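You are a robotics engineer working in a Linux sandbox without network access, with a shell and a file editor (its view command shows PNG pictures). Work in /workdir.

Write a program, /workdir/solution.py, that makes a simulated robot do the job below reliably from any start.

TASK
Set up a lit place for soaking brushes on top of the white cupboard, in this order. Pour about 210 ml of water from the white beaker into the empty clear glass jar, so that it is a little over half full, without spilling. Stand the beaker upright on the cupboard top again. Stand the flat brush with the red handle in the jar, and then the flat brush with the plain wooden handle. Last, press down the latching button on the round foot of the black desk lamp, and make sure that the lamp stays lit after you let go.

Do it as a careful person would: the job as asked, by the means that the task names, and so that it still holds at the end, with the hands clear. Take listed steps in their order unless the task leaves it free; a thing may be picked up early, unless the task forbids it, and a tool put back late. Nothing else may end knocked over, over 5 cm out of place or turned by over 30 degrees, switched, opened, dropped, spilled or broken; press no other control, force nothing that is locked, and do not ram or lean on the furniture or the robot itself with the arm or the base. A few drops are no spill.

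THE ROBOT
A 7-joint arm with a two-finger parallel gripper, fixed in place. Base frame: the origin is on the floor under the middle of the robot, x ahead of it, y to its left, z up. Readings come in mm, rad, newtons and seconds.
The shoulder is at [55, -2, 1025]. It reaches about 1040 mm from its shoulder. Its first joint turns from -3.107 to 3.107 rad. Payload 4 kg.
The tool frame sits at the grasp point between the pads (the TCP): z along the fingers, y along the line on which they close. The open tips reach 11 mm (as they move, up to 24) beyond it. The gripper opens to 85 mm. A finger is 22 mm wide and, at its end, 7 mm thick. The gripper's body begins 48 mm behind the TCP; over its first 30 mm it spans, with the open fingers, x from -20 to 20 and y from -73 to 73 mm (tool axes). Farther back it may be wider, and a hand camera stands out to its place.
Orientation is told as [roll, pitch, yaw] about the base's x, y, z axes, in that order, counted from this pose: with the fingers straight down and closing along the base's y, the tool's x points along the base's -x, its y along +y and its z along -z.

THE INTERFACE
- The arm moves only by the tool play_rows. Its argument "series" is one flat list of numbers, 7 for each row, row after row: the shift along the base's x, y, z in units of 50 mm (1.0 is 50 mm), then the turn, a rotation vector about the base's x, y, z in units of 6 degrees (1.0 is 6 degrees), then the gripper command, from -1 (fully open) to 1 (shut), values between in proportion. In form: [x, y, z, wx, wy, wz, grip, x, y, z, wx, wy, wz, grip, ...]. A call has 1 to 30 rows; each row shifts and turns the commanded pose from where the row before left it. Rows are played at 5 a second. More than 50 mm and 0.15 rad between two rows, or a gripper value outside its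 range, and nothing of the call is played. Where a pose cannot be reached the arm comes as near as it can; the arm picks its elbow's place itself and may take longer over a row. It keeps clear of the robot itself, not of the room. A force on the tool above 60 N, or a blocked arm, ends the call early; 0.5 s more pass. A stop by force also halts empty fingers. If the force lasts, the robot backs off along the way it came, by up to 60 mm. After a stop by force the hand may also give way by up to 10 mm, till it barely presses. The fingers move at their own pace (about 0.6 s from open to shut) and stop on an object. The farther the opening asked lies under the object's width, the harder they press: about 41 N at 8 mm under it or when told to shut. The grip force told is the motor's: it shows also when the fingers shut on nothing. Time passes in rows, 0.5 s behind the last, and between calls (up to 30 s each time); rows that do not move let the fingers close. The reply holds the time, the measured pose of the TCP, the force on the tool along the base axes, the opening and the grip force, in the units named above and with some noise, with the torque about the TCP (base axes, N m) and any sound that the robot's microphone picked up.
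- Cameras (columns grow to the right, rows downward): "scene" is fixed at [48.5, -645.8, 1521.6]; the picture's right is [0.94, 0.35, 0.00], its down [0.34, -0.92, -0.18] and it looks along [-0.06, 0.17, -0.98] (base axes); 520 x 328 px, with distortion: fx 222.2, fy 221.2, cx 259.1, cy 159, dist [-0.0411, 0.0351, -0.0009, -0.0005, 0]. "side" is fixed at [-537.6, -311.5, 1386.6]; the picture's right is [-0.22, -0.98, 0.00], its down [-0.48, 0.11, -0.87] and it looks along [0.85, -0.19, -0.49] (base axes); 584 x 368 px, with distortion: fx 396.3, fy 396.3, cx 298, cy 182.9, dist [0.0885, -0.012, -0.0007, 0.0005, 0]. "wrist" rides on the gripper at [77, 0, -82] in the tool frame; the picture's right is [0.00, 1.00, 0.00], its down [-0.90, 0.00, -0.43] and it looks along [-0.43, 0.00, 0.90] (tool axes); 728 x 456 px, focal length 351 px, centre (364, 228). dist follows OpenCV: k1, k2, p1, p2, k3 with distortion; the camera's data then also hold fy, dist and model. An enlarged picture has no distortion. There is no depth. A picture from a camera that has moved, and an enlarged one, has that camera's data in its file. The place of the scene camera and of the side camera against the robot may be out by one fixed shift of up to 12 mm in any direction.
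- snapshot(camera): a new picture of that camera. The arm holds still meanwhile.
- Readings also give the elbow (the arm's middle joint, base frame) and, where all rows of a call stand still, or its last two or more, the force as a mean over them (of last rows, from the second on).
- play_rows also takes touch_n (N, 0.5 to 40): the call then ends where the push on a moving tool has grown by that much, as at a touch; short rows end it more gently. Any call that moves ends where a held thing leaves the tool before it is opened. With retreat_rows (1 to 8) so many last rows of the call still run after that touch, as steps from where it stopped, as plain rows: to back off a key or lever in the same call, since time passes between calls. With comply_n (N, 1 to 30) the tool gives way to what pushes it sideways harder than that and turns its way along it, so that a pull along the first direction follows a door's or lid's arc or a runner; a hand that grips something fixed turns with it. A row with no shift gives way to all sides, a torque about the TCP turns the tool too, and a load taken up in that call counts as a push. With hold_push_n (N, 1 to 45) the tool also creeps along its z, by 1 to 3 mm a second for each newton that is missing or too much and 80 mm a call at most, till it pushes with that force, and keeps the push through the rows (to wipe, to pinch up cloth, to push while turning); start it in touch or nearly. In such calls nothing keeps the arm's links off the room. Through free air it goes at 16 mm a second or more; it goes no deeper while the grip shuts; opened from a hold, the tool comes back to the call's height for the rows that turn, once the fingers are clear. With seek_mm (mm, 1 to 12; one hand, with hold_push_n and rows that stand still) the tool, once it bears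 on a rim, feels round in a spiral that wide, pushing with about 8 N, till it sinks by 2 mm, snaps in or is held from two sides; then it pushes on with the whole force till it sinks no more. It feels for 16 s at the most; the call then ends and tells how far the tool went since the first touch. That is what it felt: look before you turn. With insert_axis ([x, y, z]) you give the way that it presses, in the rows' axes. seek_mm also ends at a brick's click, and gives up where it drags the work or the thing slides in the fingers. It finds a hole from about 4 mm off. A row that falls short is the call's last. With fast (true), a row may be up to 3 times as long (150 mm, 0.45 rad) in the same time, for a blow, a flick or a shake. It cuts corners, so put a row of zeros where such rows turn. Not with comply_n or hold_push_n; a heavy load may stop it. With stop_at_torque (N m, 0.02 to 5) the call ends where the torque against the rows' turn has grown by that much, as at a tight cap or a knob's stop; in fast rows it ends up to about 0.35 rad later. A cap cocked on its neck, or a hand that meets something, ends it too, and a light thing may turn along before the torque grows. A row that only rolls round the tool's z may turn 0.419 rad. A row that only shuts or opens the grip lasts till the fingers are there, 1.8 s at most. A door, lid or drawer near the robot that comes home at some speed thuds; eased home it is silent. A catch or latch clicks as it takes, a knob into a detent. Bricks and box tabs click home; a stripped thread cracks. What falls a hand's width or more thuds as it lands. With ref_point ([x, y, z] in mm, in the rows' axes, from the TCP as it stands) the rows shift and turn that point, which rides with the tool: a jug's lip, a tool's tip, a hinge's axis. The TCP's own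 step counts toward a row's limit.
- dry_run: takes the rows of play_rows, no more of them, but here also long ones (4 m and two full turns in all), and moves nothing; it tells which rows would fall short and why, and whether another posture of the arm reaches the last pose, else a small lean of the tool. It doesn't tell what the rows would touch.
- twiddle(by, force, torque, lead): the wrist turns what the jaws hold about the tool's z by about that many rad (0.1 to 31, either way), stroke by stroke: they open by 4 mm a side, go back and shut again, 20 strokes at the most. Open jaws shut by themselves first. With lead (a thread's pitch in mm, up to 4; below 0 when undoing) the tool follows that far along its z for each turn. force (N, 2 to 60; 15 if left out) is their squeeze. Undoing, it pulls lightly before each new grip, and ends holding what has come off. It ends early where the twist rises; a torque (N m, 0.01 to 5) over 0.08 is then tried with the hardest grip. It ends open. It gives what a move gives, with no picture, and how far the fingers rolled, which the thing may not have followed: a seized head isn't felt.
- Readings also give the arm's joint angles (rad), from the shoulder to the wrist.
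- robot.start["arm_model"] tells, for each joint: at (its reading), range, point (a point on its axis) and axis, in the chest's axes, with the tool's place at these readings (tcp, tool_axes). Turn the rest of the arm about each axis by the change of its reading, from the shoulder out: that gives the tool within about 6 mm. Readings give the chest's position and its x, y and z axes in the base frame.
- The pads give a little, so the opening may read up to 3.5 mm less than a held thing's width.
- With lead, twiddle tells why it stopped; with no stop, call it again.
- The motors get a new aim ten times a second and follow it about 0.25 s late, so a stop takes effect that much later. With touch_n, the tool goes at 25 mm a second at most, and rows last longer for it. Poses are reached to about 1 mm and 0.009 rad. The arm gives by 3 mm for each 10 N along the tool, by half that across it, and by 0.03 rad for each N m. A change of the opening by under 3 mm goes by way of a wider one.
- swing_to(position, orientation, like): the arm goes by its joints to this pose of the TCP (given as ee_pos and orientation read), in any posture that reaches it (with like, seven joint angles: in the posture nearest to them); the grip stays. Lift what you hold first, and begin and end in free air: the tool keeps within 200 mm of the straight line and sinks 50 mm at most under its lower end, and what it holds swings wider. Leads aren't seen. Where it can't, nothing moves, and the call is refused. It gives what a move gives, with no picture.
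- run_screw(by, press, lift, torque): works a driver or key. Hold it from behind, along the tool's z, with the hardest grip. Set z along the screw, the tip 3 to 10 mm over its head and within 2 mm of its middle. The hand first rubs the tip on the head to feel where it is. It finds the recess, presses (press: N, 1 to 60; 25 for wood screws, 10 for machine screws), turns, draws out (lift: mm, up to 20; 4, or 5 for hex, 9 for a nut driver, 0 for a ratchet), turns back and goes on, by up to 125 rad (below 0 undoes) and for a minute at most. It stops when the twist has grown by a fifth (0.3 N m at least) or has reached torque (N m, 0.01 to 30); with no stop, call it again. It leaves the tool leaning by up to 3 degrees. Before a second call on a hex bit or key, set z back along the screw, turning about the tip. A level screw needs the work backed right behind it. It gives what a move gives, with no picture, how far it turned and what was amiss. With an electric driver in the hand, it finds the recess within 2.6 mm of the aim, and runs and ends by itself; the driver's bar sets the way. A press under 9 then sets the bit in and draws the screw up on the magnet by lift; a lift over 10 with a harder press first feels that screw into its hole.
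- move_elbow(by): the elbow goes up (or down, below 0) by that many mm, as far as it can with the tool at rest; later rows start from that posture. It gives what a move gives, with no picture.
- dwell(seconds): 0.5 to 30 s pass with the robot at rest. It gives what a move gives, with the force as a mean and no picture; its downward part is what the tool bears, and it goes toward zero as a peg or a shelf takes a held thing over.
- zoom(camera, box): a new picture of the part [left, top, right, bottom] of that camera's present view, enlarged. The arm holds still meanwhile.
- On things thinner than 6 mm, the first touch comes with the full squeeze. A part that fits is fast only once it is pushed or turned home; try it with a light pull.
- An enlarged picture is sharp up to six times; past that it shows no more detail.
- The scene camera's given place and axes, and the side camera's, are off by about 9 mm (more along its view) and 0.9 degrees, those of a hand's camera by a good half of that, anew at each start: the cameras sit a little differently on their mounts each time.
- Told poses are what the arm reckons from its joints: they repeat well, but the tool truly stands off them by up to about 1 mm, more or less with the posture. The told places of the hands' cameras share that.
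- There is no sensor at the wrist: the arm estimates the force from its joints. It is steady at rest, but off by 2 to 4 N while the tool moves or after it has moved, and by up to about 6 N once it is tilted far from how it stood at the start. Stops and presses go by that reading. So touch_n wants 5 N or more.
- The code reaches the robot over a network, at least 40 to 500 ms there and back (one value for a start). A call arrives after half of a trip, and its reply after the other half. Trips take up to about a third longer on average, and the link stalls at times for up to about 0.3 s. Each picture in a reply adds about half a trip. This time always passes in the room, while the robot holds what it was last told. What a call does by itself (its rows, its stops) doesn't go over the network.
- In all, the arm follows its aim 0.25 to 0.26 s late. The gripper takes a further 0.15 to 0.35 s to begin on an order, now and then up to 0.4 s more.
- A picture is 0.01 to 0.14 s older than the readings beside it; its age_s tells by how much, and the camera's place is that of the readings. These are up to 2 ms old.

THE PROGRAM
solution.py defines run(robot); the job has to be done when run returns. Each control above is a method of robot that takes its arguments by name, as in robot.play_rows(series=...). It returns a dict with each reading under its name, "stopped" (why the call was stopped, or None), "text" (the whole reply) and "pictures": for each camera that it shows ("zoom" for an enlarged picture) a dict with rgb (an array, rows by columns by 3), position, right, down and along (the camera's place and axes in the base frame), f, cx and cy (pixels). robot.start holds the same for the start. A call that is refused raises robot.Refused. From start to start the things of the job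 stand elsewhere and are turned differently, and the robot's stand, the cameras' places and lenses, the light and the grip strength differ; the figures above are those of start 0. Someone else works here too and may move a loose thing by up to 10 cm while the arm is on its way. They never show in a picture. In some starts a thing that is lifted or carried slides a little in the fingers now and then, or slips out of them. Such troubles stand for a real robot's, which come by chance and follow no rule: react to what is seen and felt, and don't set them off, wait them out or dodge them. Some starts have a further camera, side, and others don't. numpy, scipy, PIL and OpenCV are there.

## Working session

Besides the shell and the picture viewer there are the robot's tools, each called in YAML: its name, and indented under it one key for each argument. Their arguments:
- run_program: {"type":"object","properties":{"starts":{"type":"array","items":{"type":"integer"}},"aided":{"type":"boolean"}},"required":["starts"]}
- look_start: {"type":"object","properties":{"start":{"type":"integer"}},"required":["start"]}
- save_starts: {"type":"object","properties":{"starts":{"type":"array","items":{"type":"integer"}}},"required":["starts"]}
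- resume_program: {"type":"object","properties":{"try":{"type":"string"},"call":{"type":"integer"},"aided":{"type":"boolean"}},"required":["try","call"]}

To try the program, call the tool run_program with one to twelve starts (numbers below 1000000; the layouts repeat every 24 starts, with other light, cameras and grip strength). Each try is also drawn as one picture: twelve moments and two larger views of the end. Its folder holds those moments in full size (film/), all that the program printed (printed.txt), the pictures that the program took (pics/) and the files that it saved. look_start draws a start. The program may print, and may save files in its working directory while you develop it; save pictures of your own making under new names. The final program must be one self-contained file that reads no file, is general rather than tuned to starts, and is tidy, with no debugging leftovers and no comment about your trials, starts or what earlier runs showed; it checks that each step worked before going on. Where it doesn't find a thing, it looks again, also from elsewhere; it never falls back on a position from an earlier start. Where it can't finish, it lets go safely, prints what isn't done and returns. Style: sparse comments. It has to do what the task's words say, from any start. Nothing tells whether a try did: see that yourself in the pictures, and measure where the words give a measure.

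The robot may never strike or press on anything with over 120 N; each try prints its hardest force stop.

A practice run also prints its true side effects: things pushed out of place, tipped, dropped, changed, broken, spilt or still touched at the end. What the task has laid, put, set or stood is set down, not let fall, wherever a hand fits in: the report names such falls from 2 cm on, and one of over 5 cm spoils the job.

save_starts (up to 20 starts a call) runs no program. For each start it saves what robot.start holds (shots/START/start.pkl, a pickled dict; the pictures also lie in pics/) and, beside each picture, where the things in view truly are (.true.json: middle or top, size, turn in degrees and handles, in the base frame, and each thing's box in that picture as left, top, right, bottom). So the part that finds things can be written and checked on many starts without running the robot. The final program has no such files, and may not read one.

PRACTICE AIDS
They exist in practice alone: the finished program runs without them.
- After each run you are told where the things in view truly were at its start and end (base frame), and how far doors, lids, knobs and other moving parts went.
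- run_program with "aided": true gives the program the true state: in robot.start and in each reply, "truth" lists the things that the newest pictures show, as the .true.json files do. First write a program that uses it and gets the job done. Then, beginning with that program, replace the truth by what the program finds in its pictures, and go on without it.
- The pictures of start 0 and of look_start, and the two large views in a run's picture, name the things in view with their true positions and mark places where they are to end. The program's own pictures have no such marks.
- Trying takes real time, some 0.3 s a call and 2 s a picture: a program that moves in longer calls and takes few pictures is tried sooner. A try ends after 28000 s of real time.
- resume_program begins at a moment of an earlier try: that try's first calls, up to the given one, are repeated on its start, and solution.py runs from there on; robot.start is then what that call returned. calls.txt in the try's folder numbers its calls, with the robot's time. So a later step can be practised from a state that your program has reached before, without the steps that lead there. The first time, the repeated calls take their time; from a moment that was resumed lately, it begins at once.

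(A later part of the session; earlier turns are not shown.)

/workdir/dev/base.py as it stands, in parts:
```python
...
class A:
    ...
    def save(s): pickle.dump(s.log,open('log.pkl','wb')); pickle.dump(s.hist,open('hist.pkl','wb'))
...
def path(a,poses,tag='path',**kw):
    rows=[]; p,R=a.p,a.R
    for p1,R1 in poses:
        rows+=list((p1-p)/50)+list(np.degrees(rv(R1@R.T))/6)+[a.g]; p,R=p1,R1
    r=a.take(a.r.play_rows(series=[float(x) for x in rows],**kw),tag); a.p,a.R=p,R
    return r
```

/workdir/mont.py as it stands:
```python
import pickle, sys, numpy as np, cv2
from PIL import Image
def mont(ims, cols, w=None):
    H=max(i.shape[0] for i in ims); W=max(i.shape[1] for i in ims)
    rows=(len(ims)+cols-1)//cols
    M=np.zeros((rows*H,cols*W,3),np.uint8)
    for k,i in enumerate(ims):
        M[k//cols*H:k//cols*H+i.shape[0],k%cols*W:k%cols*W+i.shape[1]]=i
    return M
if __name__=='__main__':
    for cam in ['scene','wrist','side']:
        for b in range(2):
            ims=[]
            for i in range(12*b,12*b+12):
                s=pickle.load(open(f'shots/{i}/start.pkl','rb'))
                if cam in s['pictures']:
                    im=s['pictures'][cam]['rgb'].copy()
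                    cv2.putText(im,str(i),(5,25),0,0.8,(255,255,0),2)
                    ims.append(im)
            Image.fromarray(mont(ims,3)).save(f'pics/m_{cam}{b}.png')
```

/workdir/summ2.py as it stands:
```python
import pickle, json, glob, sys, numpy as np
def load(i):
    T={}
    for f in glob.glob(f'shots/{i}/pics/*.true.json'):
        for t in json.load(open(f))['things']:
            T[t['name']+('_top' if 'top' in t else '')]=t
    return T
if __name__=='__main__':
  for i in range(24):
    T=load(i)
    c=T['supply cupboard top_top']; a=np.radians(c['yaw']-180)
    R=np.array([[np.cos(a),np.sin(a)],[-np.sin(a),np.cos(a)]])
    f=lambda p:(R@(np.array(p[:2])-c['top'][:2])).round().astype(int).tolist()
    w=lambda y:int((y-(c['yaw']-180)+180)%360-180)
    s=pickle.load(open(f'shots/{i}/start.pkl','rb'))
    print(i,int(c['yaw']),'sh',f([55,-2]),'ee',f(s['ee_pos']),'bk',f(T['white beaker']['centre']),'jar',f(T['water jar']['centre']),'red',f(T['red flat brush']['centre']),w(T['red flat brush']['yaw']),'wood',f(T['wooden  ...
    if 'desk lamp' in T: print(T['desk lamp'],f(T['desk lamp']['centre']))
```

run_program:
  starts: [8,32,56,80]
  aided: true

```text
start 8: the program ran to its end; ended at 38 s after 24 calls; force stops 0; side effects: beaker is still touched; picture: runs/007_start8/film.png
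truly, at the start (base frame, mm): white beaker middle [62.0, -482.0, 860.0], turned 166.0 degrees; water jar middle [209.0, -627.0, 847.0], turned -168.0 degrees; supply cupboard top top [400.0, -498.0, 800.0], turned 180.0 degrees; red flat brush middle [466.0, -481.0, 805.0], turned -71.0 degrees; water jar top [209.0, -627.0, 805.0], turned -168.0 degrees; wooden paste brush middle [349.0, -590.0, 805.0], turned -80.0 degrees; desk lamp switch middle [603.0, -558.0, 822.0], slid to -0.0 (shut 0.0, open 2.0); paint rag middle [275.0, -434.0, 801.0], its own corners [[171.0, -332.0, 801.0], [170.0, -527.0, 801.0], [367.0, -529.0, 801.0], [368.0, -335.0, 802.0]], 100% lying open
truly, at the end (base frame, mm): white beaker middle [67.0, -485.0, 981.0], turned 170.0 degrees; water jar middle [209.0, -627.0, 847.0], turned -168.0 degrees; supply cupboard top top [400.0, -498.0, 800.0], turned 180.0 degrees; red flat brush middle [466.0, -481.0, 805.0], turned -71.0 degrees; water jar top [209.0, -627.0, 805.0], turned -168.0 degrees; wooden paste brush middle [349.0, -590.0, 805.0], turned -80.0 degrees; desk lamp switch middle [603.0, -558.0, 822.0], slid to -0.0 (shut 0.0, open 2.0); paint rag middle [275.0, -434.0, 801.0], its own corners [[171.0, -332.0, 801.0], [170.0, -527.0, 801.0], [367.0, -529.0, 801.0], [368.0, -335.0, 802.0]], 100% lying open
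truly, parts that move: desk lamp switch slides from 0 (shut) to 2 (open) mm: -0 at the start, -0 to -0 on the way, -0 at the end; right supply cupboard door turns from 0 (shut) to 108 (open) degrees: 0 at the start, 0 to 0 on the way, 0 at the end
25, -0.17, -0.01] op 42.0 0.0 q [-1.613, 0.164, -0.208, 1.808, 0.15, 0.749, -0.239] None []
go 4.5 [107.9, -456.1, 961.2] [0.002, 0.437, 1.571] F [-1.5, 0.4, 0.9] T [-0.01, -0.18, -0.13] op 42.0 0.0 q [-1.618, 0.209, -0.225, 2.037, 0.255, 0.482, -0.365] None []
go 5.9 [107.8, -481.6, 907.1] [0.002, 0.435, 1.571] F [-1.2, -0.2, 0.1] T [-0.06, -0.23, -0.05] op 42.0 0.0 q [-1.541, 0.354, -0.133, 2.053, 0.344, 0.326, -0.449] None []
go 7.8 [107.8, -481.8, 908.1] [0.01, 0.436, 1.578] F [-1.2, -1.2, 1.2] T [-0.18, -0.06, 0.05] op 6.8 21.9 q [-1.531, 0.351, -0.124, 2.053, 0.353, 0.328, -0.454] None []
go 9.2 [108.5, -481.6, 932.6] [0.0, 0.437, 1.571] F [-1.4, 0.2, -4.7] T [-0.14, -0.35, -0.02] op 6.5 21.5 q [-1.578, 0.307, -0.176, 2.016, 0.295, 0.407, -0.396] None []
go 10.8 [108.6, -481.5, 1032.5] [0.0, 0.435, 1.569] F [-1.4, 0.3, -4.1] T [-0.04, -0.37, 0.02] op 6.5 22.0 q [-1.684, 0.173, -0.288, 1.82, 0.175, 0.731, -0.267] None []
go 14.9 [330.5, -563.0, 1033.2] [-0.346, 0.417, 1.426] F [-2.0, -0.1, -4.5] T [-0.13, -0.38, -0.07] op 6.5 21.4 q [-1.389, 0.45, -0.332, 1.487, 0.112, 0.693, -0.579] None []
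go 18.0 [270.0, -623.3, 1022.1] [-0.714, 0.34, 1.293] F [-1.5, -1.3, -2.9] T [0.27, -0.02, -0.07] op 6.5 21.7 q [-1.922, 0.646, -0.714, 1.494, -0.23, 0.553, -0.119] None []
go 19.8 [268.1, -622.9, 1008.4] [-0.763, 0.323, 1.276] F [-2.2, -0.4, -3.0] T [0.1, 0.03, -0.07] op 6.5 22.3 q [-1.976, 0.693, -0.77, 1.529, -0.264, 0.506, -0.065] None []
dwell 21.9 [268.1, -623.0, 1008.8] [-0.763, 0.323, 1.276] F [-1.9, -0.6, -3.1] T [0.11, -0.04, 0.0] op 6.5 20.8 q [-1.976, 0.691, -0.768, 1.529, -0.264, 0.506, -0.065] None []
path 26.8 [249.2, -623.6, 1004.9] [-0.986, 0.251, 1.213] F [-1.2, -2.1, -1.2] T [0.33, 0.12, 0.13] op 6.5 22.3 q [-2.203, 0.876, -1.007, 1.585, -0.361, 0.442, 0.122] None []
dwell 29.5 [249.3, -623.4, 1005.3] [-0.988, 0.251, 1.213] F [-1.0, -1.9, -1.2] T [0.23, 0.11, 0.06] op 6.5 22.3 q [-2.203, 0.878, -1.009, 1.587, -0.361, 0.442, 0.122] None []
go 32.1 [270.5, -623.0, 1032.4] [-0.627, 0.363, 1.316] F [-0.6, -1.5, -2.6] T [0.06, -0.06, -0.21] op 6.5 21.8 q [-1.824, 0.593, -0.614, 1.45, -0.169, 0.616, -0.202] None []
go 34.9 [332.9, -563.0, 1016.4] [-0.157, 0.431, 1.505] F [-2.0, -0.9, -1.7] T [0.11, -0.4, 0.02] op 6.5 21.9 q [-1.208, 0.492, -0.204, 1.422, 0.272, 0.803, -0.7] None []
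go 37.9 [108.9, -481.6, 1031.1] [-0.002, 0.434, 1.571] F [-0.4, -0.5, -1.4] T [0.0, -0.07, -0.13] op 6.5 21.9 q [-1.595, 0.169, -0.185, 1.824, 0.14, 0.724, -0.234] None []

start 32: the program ran to its end; ended at 37 s after 24 calls; force stops 0; side effects: beaker is still touched; picture: runs/007_start32/film.png
truly, at the start (base frame, mm): white beaker middle [62.0, -482.0, 860.0], turned 166.0 degrees; water jar middle [209.0, -627.0, 847.0], turned -168.0 degrees; supply cupboard top top [400.0, -498.0, 800.0], turned 180.0 degrees; red flat brush middle [466.0, -482.0, 805.0], turned -71.0 degrees; water jar top [209.0, -627.0, 805.0], turned -168.0 degrees; wooden paste brush middle [349.0, -590.0, 805.0], turned -80.0 degrees; desk lamp switch middle [603.0, -558.0, 822.0], slid to -0.0 (shut 0.0, open 2.0); paint rag middle [275.0, -434.0, 801.0], its own corners [[171.0, -332.0, 801.0], [170.0, -527.0, 801.0], [366.0, -529.0, 801.0], [368.0, -335.0, 802.0]], 100% lying open; desk lamp middle [650.0, -486.0, 1028.0], turned 180.0 degrees
truly, at the end (base frame, mm): white beaker middle [68.0, -485.0, 981.0], turned 169.0 degrees; water jar middle [209.0, -627.0, 847.0], turned -168.0 degrees; supply cupboard top top [400.0, -498.0, 800.0], turned 180.0 degrees; red flat brush middle [466.0, -482.0, 805.0], turned -71.0 degrees; water jar top [209.0, -627.0, 805.0], turned -168.0 degrees; wooden paste brush middle [349.0, -590.0, 805.0], turned -80.0 degrees; desk lamp switch middle [603.0, -558.0, 822.0], slid to -0.0 (shut 0.0, open 2.0); paint rag middle [275.0, -434.0, 801.0], its own corners [[171.0, -332.0, 801.0], [170.0, -527.0, 801.0], [366.0, -529.0, 801.0], [368.0, -335.0, 802.0]], 100% lying open
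truly, parts that move: desk lamp switch slides from 0 (shut) to 2 (open) mm: -0 at the start, -0 to -0 on the way, -0 at the end; right supply cupboard door turns from 0 (shut) to 108 (open) degrees: 0 at the start, 0 to 0 on the way, 0 at the end
1.572] F [-0.2, 2.6, 0.8] T [-0.37, -0.2, 0.05] op 42.4 0.1 q [-1.14, 0.157, 0.347, 1.82, -0.017, 0.742, -0.086] None []
go 4.6 [108.2, -457.2, 962.1] [0.002, 0.436, 1.571] F [-0.7, 0.0, 2.0] T [0.1, -0.13, 0.2] op 42.4 0.1 q [-1.136, 0.199, 0.344, 2.051, -0.04, 0.469, -0.08] None []
go 6.0 [108.0, -481.9, 907.3] [0.002, 0.433, 1.571] F [-0.6, 1.6, 1.1] T [-0.38, -0.23, 0.11] op 42.4 0.2 q [-1.227, 0.351, 0.269, 2.061, -0.143, 0.314, 0.017] None []
go 7.5 [107.9, -482.6, 908.5] [0.012, 0.436, 1.58] F [-0.9, -0.3, 3.8] T [0.02, 0.14, 0.13] op 6.5 42.4 q [-1.208, 0.349, 0.286, 2.059, -0.129, 0.314, 0.005] None []
go 8.8 [109.2, -482.2, 932.2] [-0.005, 0.434, 1.569] F [-1.2, 1.0, -4.6] T [-0.06, -0.48, 0.3] op 6.5 41.4 q [-1.203, 0.302, 0.297, 2.026, -0.124, 0.394, 0.0] None []
go 10.4 [108.6, -482.7, 1032.6] [-0.005, 0.434, 1.569] F [-1.0, 1.1, -3.8] T [-0.13, -0.6, 0.1] op 6.5 41.3 q [-1.129, 0.161, 0.365, 1.833, -0.033, 0.726, -0.075] None []
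go 14.4 [330.7, -563.4, 1033.5] [-0.342, 0.413, 1.428] F [-1.2, 1.7, -2.1] T [-0.11, -0.17, 0.16] op 6.5 41.5 q [-1.033, 0.428, 0.204, 1.496, -0.29, 0.723, -0.274] None []
go 17.4 [271.3, -623.8, 1021.4] [-0.71, 0.338, 1.291] F [-0.6, 0.8, -1.5] T [0.09, 0.13, 0.04] op 6.5 42.3 q [-1.564, 0.541, -0.112, 1.508, -0.815, 0.702, 0.297] None []
go 19.2 [267.4, -624.2, 1008.1] [-0.767, 0.321, 1.273] F [-0.4, 1.4, -0.7] T [0.19, 0.24, -0.15] op 6.5 41.1 q [-1.634, 0.572, -0.168, 1.541, -0.904, 0.682, 0.4] None []
dwell 21.2 [267.5, -624.2, 1008.4] [-0.765, 0.321, 1.272] F [-0.5, 1.3, -0.7] T [0.25, 0.07, 0.22] op 6.5 41.6 q [-1.632, 0.572, -0.168, 1.541, -0.904, 0.682, 0.4] None []
path 25.2 [246.6, -624.1, 1004.1] [-1.039, 0.229, 1.199] F [-0.1, 0.5, -0.6] T [0.17, 0.09, -0.07] op 6.5 41.5 q [-1.908, 0.693, -0.38, 1.607, -1.182, 0.759, 0.717] None []
dwell 27.9 [246.3, -623.9, 1004.5] [-1.04, 0.229, 1.197] F [-0.2, 0.4, -1.1] T [0.15, -0.03, -0.01] op 6.5 41.2 q [-1.909, 0.691, -0.38, 1.607, -1.183, 0.761, 0.717] None []
go 30.8 [270.9, -623.8, 1033.5] [-0.623, 0.363, 1.321] F [-0.8, 1.4, -1.7] T [-0.18, -0.31, 0.06] op 6.5 41.2 q [-1.491, 0.515, -0.054, 1.457, -0.674, 0.73, 0.161] None []
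go 33.8 [333.1, -563.3, 1017.6] [-0.157, 0.435, 1.506] F [-1.0, 0.8, 0.3] T [0.26, -0.25, 0.37] op 6.5 41.6 q [-0.887, 0.483, 0.304, 1.436, -0.103, 0.785, -0.419] None []
go 36.7 [108.6, -481.4, 1030.1] [-0.005, 0.431, 1.564] F [0.1, 0.7, -1.0] T [0.11, -0.15, 0.03] op 6.5 42.0 q [-1.105, 0.162, 0.391, 1.84, -0.04, 0.721, -0.073] None []

start 56: the program ran to its end; ended at 42 s after 24 calls; force stops 0; side effects: beaker is still touched; picture: runs/007_start56/film.png
truly, at the start (base frame, mm): white beaker middle [62.0, -482.0, 860.0], turned 166.0 degrees; water jar middle [209.0, -627.0, 847.0], turned -168.0 degrees; supply cupboard top top [400.0, -498.0, 800.0], turned 180.0 degrees; red flat brush middle [466.0, -482.0, 805.0], turned -71.0 degrees; water jar top [209.0, -627.0, 805.0], turned -168.0 degrees; wooden paste brush middle [349.0, -590.0, 805.0], turned -80.0 degrees; paint rag middle [275.0, -434.0, 801.0], its own corners [[171.0, -332.0, 801.0], [170.0, -527.0, 801.0], [366.0, -529.0, 801.0], [368.0, -335.0, 802.0]], 100% lying open; desk lamp middle [650.0, -486.0, 1028.0], turned 180.0 degrees
truly, at the end (base frame, mm): white beaker middle [68.0, -485.0, 981.0], turned 170.0 degrees; water jar middle [209.0, -627.0, 847.0], turned -168.0 degrees; supply cupboard top top [400.0, -498.0, 800.0], turned 180.0 degrees; red flat brush middle [466.0, -482.0, 805.0], turned -71.0 degrees; water jar top [209.0, -627.0, 805.0], turned -168.0 degrees; wooden paste brush middle [349.0, -590.0, 805.0], turned -80.0 degrees; paint rag middle [275.0, -434.0, 801.0], its own corners [[171.0, -332.0, 801.0], [170.0, -527.0, 801.0], [366.0, -529.0, 801.0], [368.0, -335.0, 802.0]], 100% lying open
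truly, parts that move: right supply cupboard door turns from 0 (shut) to 108 (open) degrees: 0 at the start, 0 to 0 on the way, 0 at the end; desk lamp switch slides from 0 (shut) to 2 (open) mm: -0 at the start, -0 to -0 on the way, -0 at the end
0.0, 0.436, 1.576] F [0.9, 0.9, 0.0] T [-0.07, 0.3, 0.05] op 42.8 0.1 q [-1.215, 0.15, 0.262, 1.819, 0.005, 0.745, -0.103] None []
go 5.0 [108.2, -456.4, 963.3] [0.0, 0.434, 1.573] F [0.4, -1.0, -0.1] T [0.17, 0.2, 0.02] op 42.8 0.1 q [-1.203, 0.194, 0.265, 2.046, -0.002, 0.475, -0.115] None []
go 6.5 [107.5, -481.9, 908.8] [0.0, 0.433, 1.573] F [1.6, -0.9, 1.9] T [0.31, 0.23, 0.01] op 42.8 0.0 q [-1.272, 0.344, 0.215, 2.059, -0.082, 0.314, -0.038] None []
go 8.4 [108.7, -482.2, 909.2] [0.009, 0.435, 1.578] F [2.0, -1.5, 2.6] T [0.28, 0.41, 0.1] op 6.8 20.7 q [-1.253, 0.346, 0.229, 2.058, -0.07, 0.314, -0.051] None []
go 10.0 [108.7, -481.5, 933.4] [-0.005, 0.435, 1.571] F [0.3, -1.0, -3.5] T [0.05, 0.04, 0.04] op 6.4 21.2 q [-1.257, 0.297, 0.232, 2.025, -0.07, 0.396, -0.047] None []
go 11.7 [108.8, -481.5, 1034.1] [-0.005, 0.433, 1.571] F [1.0, -0.3, -4.0] T [0.15, -0.02, -0.08] op 6.4 20.6 q [-1.197, 0.155, 0.284, 1.831, -0.009, 0.73, -0.096] None []
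go 16.2 [330.6, -562.8, 1034.3] [-0.349, 0.415, 1.429] F [-0.1, 0.0, -3.6] T [0.19, -0.03, 0.12] op 6.4 21.2 q [-1.089, 0.422, 0.127, 1.499, -0.246, 0.709, -0.302] None []
go 19.3 [270.0, -623.8, 1023.6] [-0.712, 0.335, 1.288] F [0.9, -1.9, -4.5] T [0.31, 0.19, 0.33] op 6.4 20.9 q [-1.618, 0.546, -0.19, 1.501, -0.754, 0.686, 0.251] None []
go 21.3 [267.9, -623.9, 1009.4] [-0.766, 0.32, 1.271] F [0.7, -2.6, -2.9] T [0.5, 0.14, 0.4] op 6.4 20.8 q [-1.684, 0.578, -0.251, 1.539, -0.838, 0.654, 0.353] None []
dwell 23.5 [268.0, -623.8, 1009.6] [-0.765, 0.32, 1.271] F [0.5, -2.7, -3.2] T [0.51, 0.14, 0.41] op 6.4 21.4 q [-1.682, 0.578, -0.25, 1.539, -0.838, 0.654, 0.353] None []
path 29.0 [249.6, -623.1, 1006.8] [-0.991, 0.251, 1.211] F [1.4, -3.6, -2.2] T [0.37, 0.27, 0.38] op 6.4 20.9 q [-1.934, 0.682, -0.459, 1.6, -1.07, 0.688, 0.634] None []
dwell 32.1 [249.5, -623.1, 1006.4] [-0.993, 0.252, 1.211] F [1.8, -3.9, -1.5] T [0.44, 0.35, 0.44] op 6.4 20.8 q [-1.936, 0.682, -0.461, 1.6, -1.07, 0.688, 0.635] None []
go 34.8 [270.3, -623.6, 1033.7] [-0.63, 0.361, 1.319] F [2.0, -1.2, -4.2] T [0.07, 0.07, 0.12] op 6.4 21.3 q [-1.546, 0.52, -0.136, 1.457, -0.628, 0.71, 0.134] None []
go 37.9 [332.8, -563.2, 1019.0] [-0.153, 0.431, 1.506] F [-0.4, 0.2, -2.1] T [0.14, -0.13, -0.11] op 6.4 20.8 q [-0.927, 0.48, 0.241, 1.426, -0.052, 0.794, -0.459] None []
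go 41.0 [109.1, -481.1, 1031.6] [-0.002, 0.436, 1.573] F [1.8, 0.0, -2.2] T [0.22, 0.16, -0.13] op 6.4 21.1 q [-1.161, 0.157, 0.323, 1.84, -0.016, 0.717, -0.089] None []

start 80: the program ran to its end; ended at 42 s after 24 calls; force stops 0; side effects: beaker is still touched; picture: runs/007_start80/film.png
truly, at the start (base frame, mm): white beaker middle [62.0, -482.0, 860.0], turned 166.0 degrees; water jar middle [209.0, -627.0, 847.0], turned -168.0 degrees; supply cupboard top top [400.0, -498.0, 800.0], turned 180.0 degrees; red flat brush middle [466.0, -481.0, 805.0], turned -71.0 degrees; water jar top [209.0, -627.0, 805.0], turned -168.0 degrees; wooden paste brush middle [349.0, -590.0, 805.0], turned -80.0 degrees; desk lamp switch middle [603.0, -558.0, 822.0], slid to -0.0 (shut 0.0, open 2.0)
truly, at the end (base frame, mm): white beaker middle [67.0, -487.0, 981.0], turned 168.0 degrees; water jar middle [209.0, -627.0, 847.0], turned -168.0 degrees; supply cupboard top top [400.0, -498.0, 800.0], turned 180.0 degrees; red flat brush middle [466.0, -481.0, 805.0], turned -71.0 degrees; water jar top [209.0, -627.0, 805.0], turned -168.0 degrees; wooden paste brush middle [349.0, -590.0, 805.0], turned -80.0 degrees; desk lamp switch middle [603.0, -558.0, 822.0], slid to -0.0 (shut 0.0, open 2.0); paint rag middle [275.0, -434.0, 801.0], its own corners [[171.0, -332.0, 801.0], [170.0, -527.0, 801.0], [367.0, -529.0, 801.0], [368.0, -335.0, 802.0]], 100% lying open
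truly, parts that move: desk lamp switch slides from 0 (shut) to 2 (open) mm: -0 at the start, -0 to -0 on the way, -0 at the end; right supply cupboard door turns from 0 (shut) to 108 (open) degrees: 0 at the start, 0 to 0 on the way, 0 at the end
1.578] F [-0.6, 0.3, 0.7] T [-0.14, -0.02, 0.09] op 42.5 0.1 q [-1.356, 0.15, 0.096, 1.817, 0.056, 0.742, -0.15] None []
go 5.0 [107.7, -456.0, 962.7] [0.003, 0.436, 1.576] F [0.9, 1.9, 1.0] T [-0.24, 0.3, 0.01] op 42.5 0.0 q [-1.333, 0.192, 0.112, 2.046, 0.077, 0.473, -0.188] None []
go 6.5 [107.7, -481.7, 908.4] [0.002, 0.435, 1.576] F [-0.6, 1.3, 1.3] T [-0.29, 0.14, 0.09] op 42.5 0.0 q [-1.382, 0.342, 0.073, 2.058, 0.093, 0.312, -0.202] None []
go 8.8 [107.5, -481.7, 909.3] [0.012, 0.436, 1.583] F [0.6, 0.2, 3.1] T [-0.17, 0.46, 0.1] op 6.3 26.5 q [-1.367, 0.342, 0.087, 2.056, 0.105, 0.314, -0.213] None []
go 10.3 [108.6, -481.3, 932.9] [-0.004, 0.434, 1.574] F [0.7, 1.6, -4.3] T [-0.25, 0.15, -0.07] op 5.9 26.6 q [-1.391, 0.295, 0.063, 2.021, 0.077, 0.393, -0.185] None []
go 12.0 [108.6, -480.8, 1033.2] [0.004, 0.436, 1.576] F [1.1, 0.1, -4.4] T [-0.2, 0.1, -0.05] op 5.9 26.9 q [-1.368, 0.155, 0.079, 1.831, 0.066, 0.726, -0.166] None []
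go 16.2 [330.8, -562.7, 1034.3] [-0.34, 0.412, 1.433] F [-0.4, 1.4, -2.4] T [-0.14, 0.03, 0.0] op 5.9 26.9 q [-1.208, 0.429, -0.056, 1.485, -0.103, 0.71, -0.414] None []
go 19.3 [270.9, -622.6, 1022.3] [-0.709, 0.336, 1.295] F [0.6, 3.6, -2.5] T [-0.41, 0.29, -0.21] op 5.9 26.3 q [-1.744, 0.574, -0.401, 1.496, -0.571, 0.627, 0.127] None []
go 21.1 [267.5, -622.8, 1009.6] [-0.763, 0.326, 1.276] F [0.7, 1.9, -2.4] T [-0.27, 0.34, -0.1] op 5.9 26.5 q [-1.819, 0.609, -0.473, 1.539, -0.642, 0.578, 0.227] None []
dwell 23.3 [267.7, -623.1, 1009.6] [-0.763, 0.326, 1.276] F [0.5, 2.2, -2.8] T [-0.26, 0.27, -0.16] op 5.9 26.3 q [-1.817, 0.609, -0.473, 1.538, -0.642, 0.578, 0.225] None []
path 29.6 [250.5, -622.6, 1007.3] [-0.972, 0.26, 1.215] F [-1.2, 3.5, -1.0] T [-0.33, 0.32, -0.09] op 5.9 26.4 q [-2.068, 0.742, -0.719, 1.593, -0.801, 0.55, 0.452] None []
dwell 32.6 [250.5, -622.8, 1007.1] [-0.974, 0.26, 1.215] F [-1.2, 3.0, -1.1] T [-0.32, 0.22, -0.05] op 5.9 26.9 q [-2.07, 0.744, -0.719, 1.593, -0.801, 0.55, 0.452] None []
go 35.1 [270.8, -622.8, 1034.3] [-0.621, 0.367, 1.326] F [-0.1, 1.6, -1.7] T [-0.39, 0.06, -0.12] op 5.9 26.6 q [-1.663, 0.538, -0.333, 1.454, -0.45, 0.663, 0.01] None []
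go 38.1 [332.5, -562.6, 1019.0] [-0.154, 0.433, 1.508] F [-1.6, 2.0, -0.4] T [-0.18, -0.08, 0.15] op 5.9 26.9 q [-1.04, 0.476, 0.059, 1.424, 0.08, 0.794, -0.557] None []
go 41.2 [108.5, -480.4, 1032.9] [0.003, 0.431, 1.574] F [0.2, 0.0, -1.1] T [0.02, 0.15, -0.03] op 5.5 26.4 q [-1.318, 0.157, 0.136, 1.829, 0.045, 0.731, -0.147] None []
```

```bash
cd /workdir; for d in $(ls -d runs/* | tail -4); do echo $d; head -2 $d/printed.txt; grep -E '^(dwell|path)' $d/printed.txt | cut -c1-100; done
```

```text
runs/007_start32
/workdir/runs/007_start32
PARAM {'lead': 8, 'rate': 9, 's': 3, 'end': 74}
dwell 21.2 [267.5, -624.2, 1008.4] [-0.765, 0.321, 1.272] F [-0.5, 1.3, -0.7] T [0.25, 0.07, 0.22] o
path 25.2 [246.6, -624.1, 1004.1] [-1.039, 0.229, 1.199] F [-0.1, 0.5, -0.6] T [0.17, 0.09, -0.07] o
dwell 27.9 [246.3, -623.9, 1004.5] [-1.04, 0.229, 1.197] F [-0.2, 0.4, -1.1] T [0.15, -0.03, -0.01] 
runs/007_start56
/workdir/runs/007_start56
PARAM {'lead': 6, 'rate': 6, 's': 0, 'end': 71}
dwell 23.5 [268.0, -623.8, 1009.6] [-0.765, 0.32, 1.271] F [0.5, -2.7, -3.2] T [0.51, 0.14, 0.41] op
path 29.0 [249.6, -623.1, 1006.8] [-0.991, 0.251, 1.211] F [1.4, -3.6, -2.2] T [0.37, 0.27, 0.38] op
dwell 32.1 [249.5, -623.1, 1006.4] [-0.993, 0.252, 1.211] F [1.8, -3.9, -1.5] T [0.44, 0.35, 0.44] o
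runs/007_start8
/workdir/runs/007_start8
PARAM {'lead': 6, 'rate': 6, 's': 8, 'end': 71}
dwell 21.9 [268.1, -623.0, 1008.8] [-0.763, 0.323, 1.276] F [-1.9, -0.6, -3.1] T [0.11, -0.04, 0.0] 
path 26.8 [249.2, -623.6, 1004.9] [-0.986, 0.251, 1.213] F [-1.2, -2.1, -1.2] T [0.33, 0.12, 0.13] o
dwell 29.5 [249.3, -623.4, 1005.3] [-0.988, 0.251, 1.213] F [-1.0, -1.9, -1.2] T [0.23, 0.11, 0.06] 
runs/007_start80
/workdir/runs/007_start80
PARAM {'lead': 5, 'rate': 4.5, 's': 12, 'end': 70}
dwell 23.3 [267.7, -623.1, 1009.6] [-0.763, 0.326, 1.276] F [0.5, 2.2, -2.8] T [-0.26, 0.27, -0.16] 
path 29.6 [250.5, -622.6, 1007.3] [-0.972, 0.26, 1.215] F [-1.2, 3.5, -1.0] T [-0.33, 0.32, -0.09] o
dwell 32.6 [250.5, -622.8, 1007.1] [-0.974, 0.26, 1.215] F [-1.2, 3.0, -1.1] T [-0.32, 0.22, -0.05] 
```

```bash
cd /workdir; python3 - <<'E'
import pickle, numpy as np, cv2
from PIL import Image
from mont import mont
ims=[]
for s in (8,32,56,80):
    L={n:p for n,p,_ in pickle.load(open(f'runs/007_start{s}/log.pkl','rb'))}
    print(s,{k:v for k,v in L['lift'].items() if k!='rgb'})
    for n in ('jar_side','jar_scene','ready'):
        im=L[n]['rgb']
        if n=='jar_side': im=im[:,100:480]
        if n=='jar_scene': im=im[:,90:430]
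        if n=='ready': im=im[60:432,300:]
        ims.append(im)
ims=[ims[i*3+k] for k in range(3) for i in range(4)]
Image.fromarray(mont(ims,4)).save('pics/a.png')
E
```

```text
8 {'position': array([ 108. , -517. , 1138.2]), 'right': array([-1.e+00,  9.e-04, -5.e-04]), 'down': array([9.0e-04, 1.0e+00, 8.4e-03]), 'along': array([ 5.0e-04,  8.4e-03, -1.0e+00]), 'f': 351.1, 'cx': 364.0, 'cy': 228.0, 'age_s': 0.044}
32 {'position': array([ 107.9, -518.4, 1138.1]), 'right': array([-1.    ,  0.    , -0.0053]), 'down': array([0.    , 0.9999, 0.0112]), 'along': array([ 0.0053,  0.0112, -0.9999]), 'f': 351.1, 'cx': 364.0, 'cy': 228.0, 'age_s': 0.053}
56 {'position': array([ 108.5, -517.3, 1139.2]), 'right': array([-1.    , -0.0022, -0.0041]), 'down': array([-0.0023,  0.9999,  0.0114]), 'along': array([ 0.0041,  0.0114, -0.9999]), 'f': 351.1, 'cx': 364.0, 'cy': 228.0, 'age_s': 0.128}
80 {'position': array([ 109.3, -516.2, 1139. ]), 'right': array([-1.    , -0.0029,  0.0045]), 'down': array([-0.0029,  1.    ,  0.0076]), 'along': array([-0.0045,  0.0075, -1.    ]), 'f': 351.1, 'cx': 364.0, 'cy': 228.0, 'age_s': 0.043}
```

View /workdir/pics/a.png

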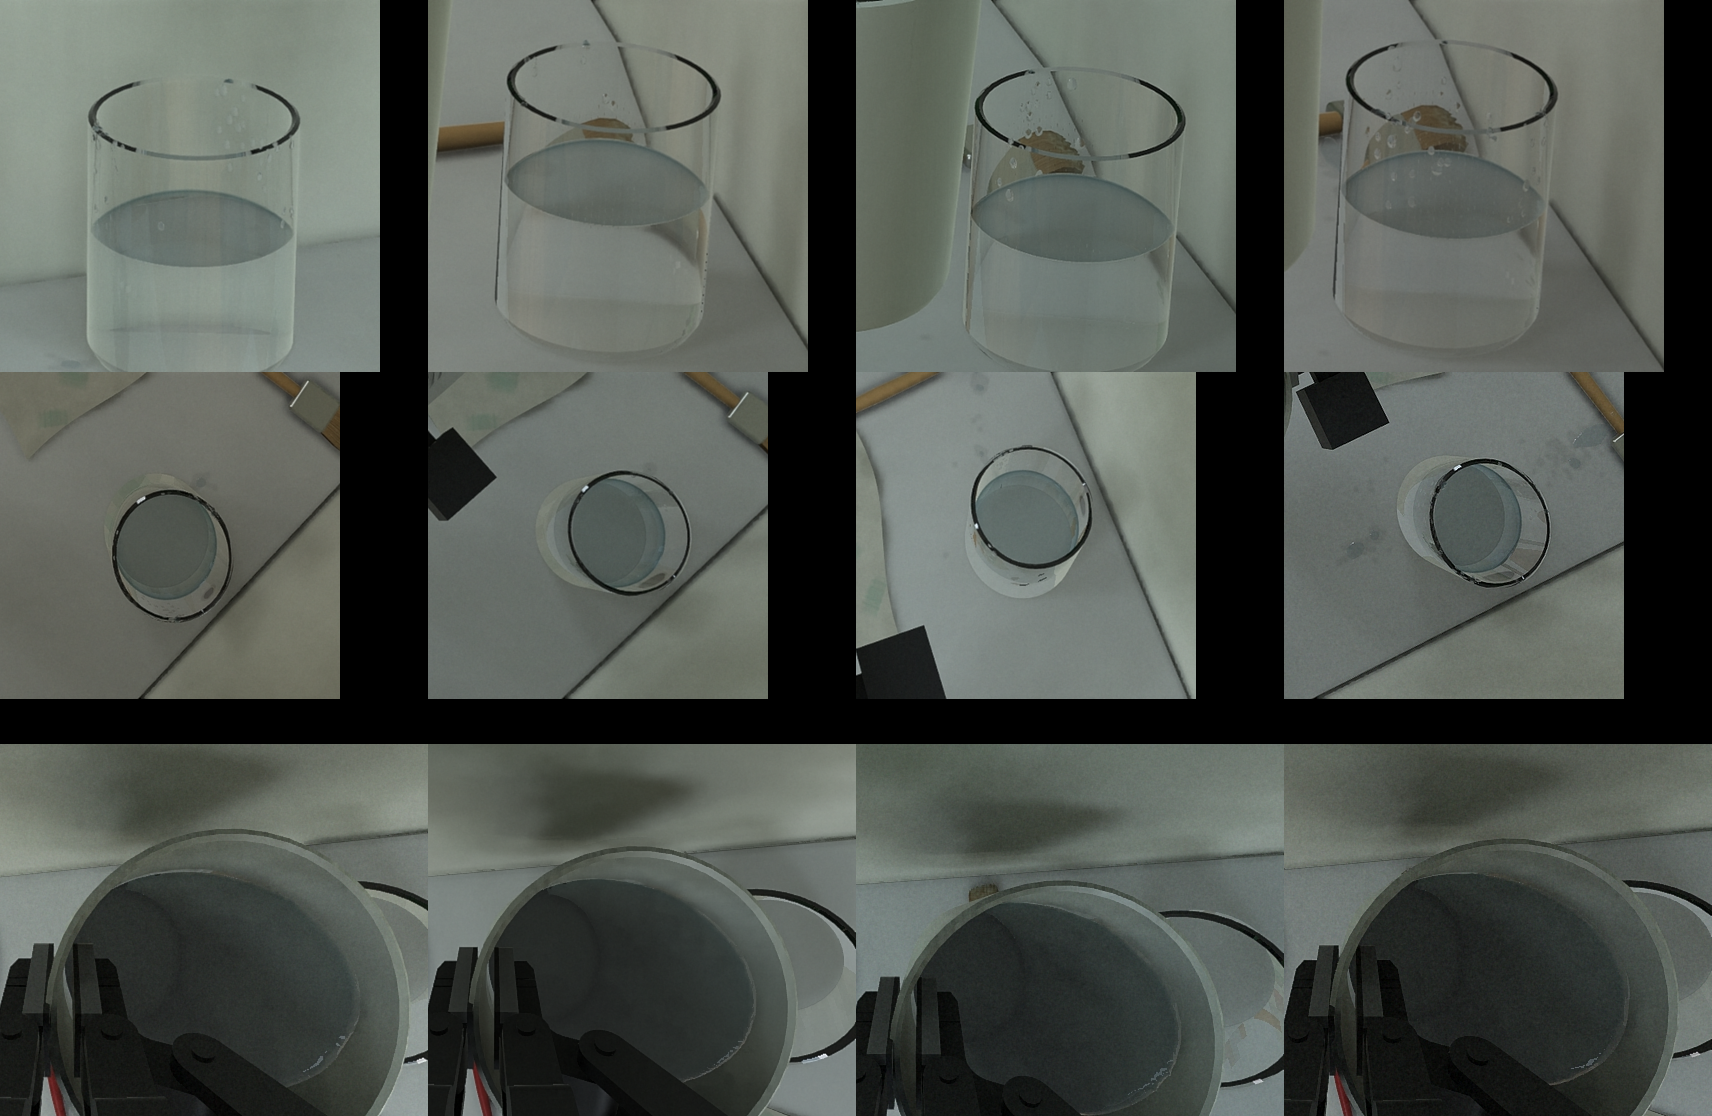

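save_starts:
  starts: [24,25,26,27,28,29,30,31,33,34,35,36,37,38,39,40,41,42,43,44]

```text
shots/24: start.pkl, pics/000_scene.true.json, pics/000_wrist.true.json, pics/000_side.true.json
shots/25: start.pkl, pics/000_scene.true.json, pics/000_wrist.true.json, pics/000_side.true.json
shots/26: start.pkl, pics/000_scene.true.json, pics/000_wrist.true.json, pics/000_side.true.json
shots/27: start.pkl, pics/000_scene.true.json, pics/000_wrist.true.json, pics/000_side.true.json
shots/28: start.pkl, pics/000_scene.true.json, pics/000_wrist.true.json, pics/000_side.true.json
shots/29: start.pkl, pics/000_scene.true.json, pics/000_wrist.true.json, pics/000_side.true.json
shots/30: start.pkl, pics/000_scene.true.json, pics/000_wrist.true.json, pics/000_side.true.json
shots/31: start.pkl, pics/000_scene.true.json, pics/000_wrist.true.json, pics/000_side.true.json
shots/33: start.pkl, pics/000_scene.true.json, pics/000_wrist.true.json, pics/000_side.true.json
shots/34: start.pkl, pics/000_scene.true.json, pics/000_wrist.true.json, pics/000_side.true.json
shots/35: start.pkl, pics/000_scene.true.json, pics/000_wrist.true.json, pics/000_side.true.json
shots/36: start.pkl, pics/000_scene.true.json, pics/000_wrist.true.json, pics/000_side.true.json
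shots/37: start.pkl, pics/000_scene.true.json, pics/000_wrist.true.json, pics/000_side.true.json
shots/38: start.pkl, pics/000_scene.true.json, pics/000_wrist.true.json, pics/000_side.true.json
shots/39: start.pkl, pics/000_scene.true.json, pics/000_wrist.true.json, pics/000_side.true.json
shots/40: start.pkl, pics/000_scene.true.json, pics/000_wrist.true.json, pics/000_side.true.json
shots/41: start.pkl, pics/000_scene.true.json, pics/000_wrist.true.json, pics/000_side.true.json
shots/42: start.pkl, pics/000_scene.true.json, pics/000_wrist.true.json, pics/000_side.true.json
shots/43: start.pkl, pics/000_scene.true.json, pics/000_wrist.true.json, pics/000_side.true.json
shots/44: start.pkl, pics/000_scene.true.json, pics/000_wrist.true.json, pics/000_side.true.json
```

save_starts:
  starts: [45,46,47,48,49,50,51,52,53,54,55,57,58,59,60,61,62,63,64,65]

```text
shots/45: start.pkl, pics/000_scene.true.json, pics/000_wrist.true.json, pics/000_side.true.json
shots/46: start.pkl, pics/000_scene.true.json, pics/000_wrist.true.json, pics/000_side.true.json
shots/47: start.pkl, pics/000_scene.true.json, pics/000_wrist.true.json, pics/000_side.true.json
shots/48: start.pkl, pics/000_scene.true.json, pics/000_wrist.true.json, pics/000_side.true.json
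shots/49: start.pkl, pics/000_scene.true.json, pics/000_wrist.true.json, pics/000_side.true.json
shots/50: start.pkl, pics/000_scene.true.json, pics/000_wrist.true.json, pics/000_side.true.json
shots/51: start.pkl, pics/000_scene.true.json, pics/000_wrist.true.json, pics/000_side.true.json
shots/52: start.pkl, pics/000_scene.true.json, pics/000_wrist.true.json, pics/000_side.true.json
shots/53: start.pkl, pics/000_scene.true.json, pics/000_wrist.true.json, pics/000_side.true.json
shots/54: start.pkl, pics/000_scene.true.json, pics/000_wrist.true.json, pics/000_side.true.json
shots/55: start.pkl, pics/000_scene.true.json, pics/000_wrist.true.json, pics/000_side.true.json
shots/57: start.pkl, pics/000_scene.true.json, pics/000_wrist.true.json, pics/000_side.true.json
shots/58: start.pkl, pics/000_scene.true.json, pics/000_wrist.true.json, pics/000_side.true.json
shots/59: start.pkl, pics/000_scene.true.json, pics/000_wrist.true.json, pics/000_side.true.json
shots/60: start.pkl, pics/000_scene.true.json, pics/000_wrist.true.json, pics/000_side.true.json
shots/61: start.pkl, pics/000_scene.true.json, pics/000_wrist.true.json, pics/000_side.true.json
shots/62: start.pkl, pics/000_scene.true.json, pics/000_wrist.true.json, pics/000_side.true.json
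shots/63: start.pkl, pics/000_scene.true.json, pics/000_wrist.true.json, pics/000_side.true.json
shots/64: start.pkl, pics/000_scene.true.json, pics/000_wrist.true.json, pics/000_side.true.json
shots/65: start.pkl, pics/000_scene.true.json, pics/000_wrist.true.json, pics/000_side.true.json
```

```bash
cd /workdir; cat > dev/t_ortho.py <<'E'
import pickle, numpy as np, cv2, sys, glob
from PIL import Image
sys.path.insert(0,'.')
from summ2 import load
from mont import mont
def proj(p,P):
    d=np.atleast_2d(P)-p['position']; z=d@p['along']; x=(d@p['right'])/z; y=(d@p['down'])/z
    if 'dist' in p:
        k1,k2,p1,p2,k3=p['dist']; r=x*x+y*y; f=1+k1*r+k2*r*r+k3*r**3
        x,y=x*f+2*p1*x*y+p2*(r+2*x*x),y*f+p1*(r+2*y*y)+2*p2*x*y
    return np.c_[p['cx']+p['f']*x,p['cy']+p.get('fy',p['f'])*y]
ims=[]
for i in (2,13,20,22,30,41,50,61):
    s=pickle.load(open(f'shots/{i}/start.pkl','rb')); T=load(i)
    c=T['supply cupboard top_top']; a=np.radians(c['yaw']-180)
    uu,vv=np.meshgrid(np.arange(-500,500,2.),np.arange(290,-290,-2.))
    P=np.c_[c['top'][0]+np.cos(a)*uu.ravel()-np.sin(a)*vv.ravel(),c['top'][1]+np.sin(a)*uu.ravel()+np.cos(a)*vv.ravel(),np.full(uu.size,800)]
    for cam in ('scene','wrist'):
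        p=s['pictures'][cam]; uv=proj(p,P).astype(np.float32).reshape(*uu.shape,2)
        im=cv2.remap(p['rgb'],uv[...,0],uv[...,1],cv2.INTER_CUBIC)
        for u in (-395,395):
            for v in (-195,195): cv2.circle(im,(int((u+500)/2),int((290-v)/2)),2,(255,0,0),-1)
        ims.append(im)
Image.fromarray(mont(ims,4)).save('pics/a.png')
S=[pickle.load(open(f,'rb')) for f in glob.glob('shots/*/start.pkl')]
print(len(S),sum('side' in s['pictures'] for s in S),{(s['pictures']['wrist']['f'],s['pictures']['wrist']['rgb'].shape,'dist' in s['pictures']['wrist']) for s in S},{s['pictures']['scene']['model'] for s in S})
E
python3 dev/t_ortho.py
```

```text
64 64 {(351.1, (456, 728, 3), False)} {'radial'}
```

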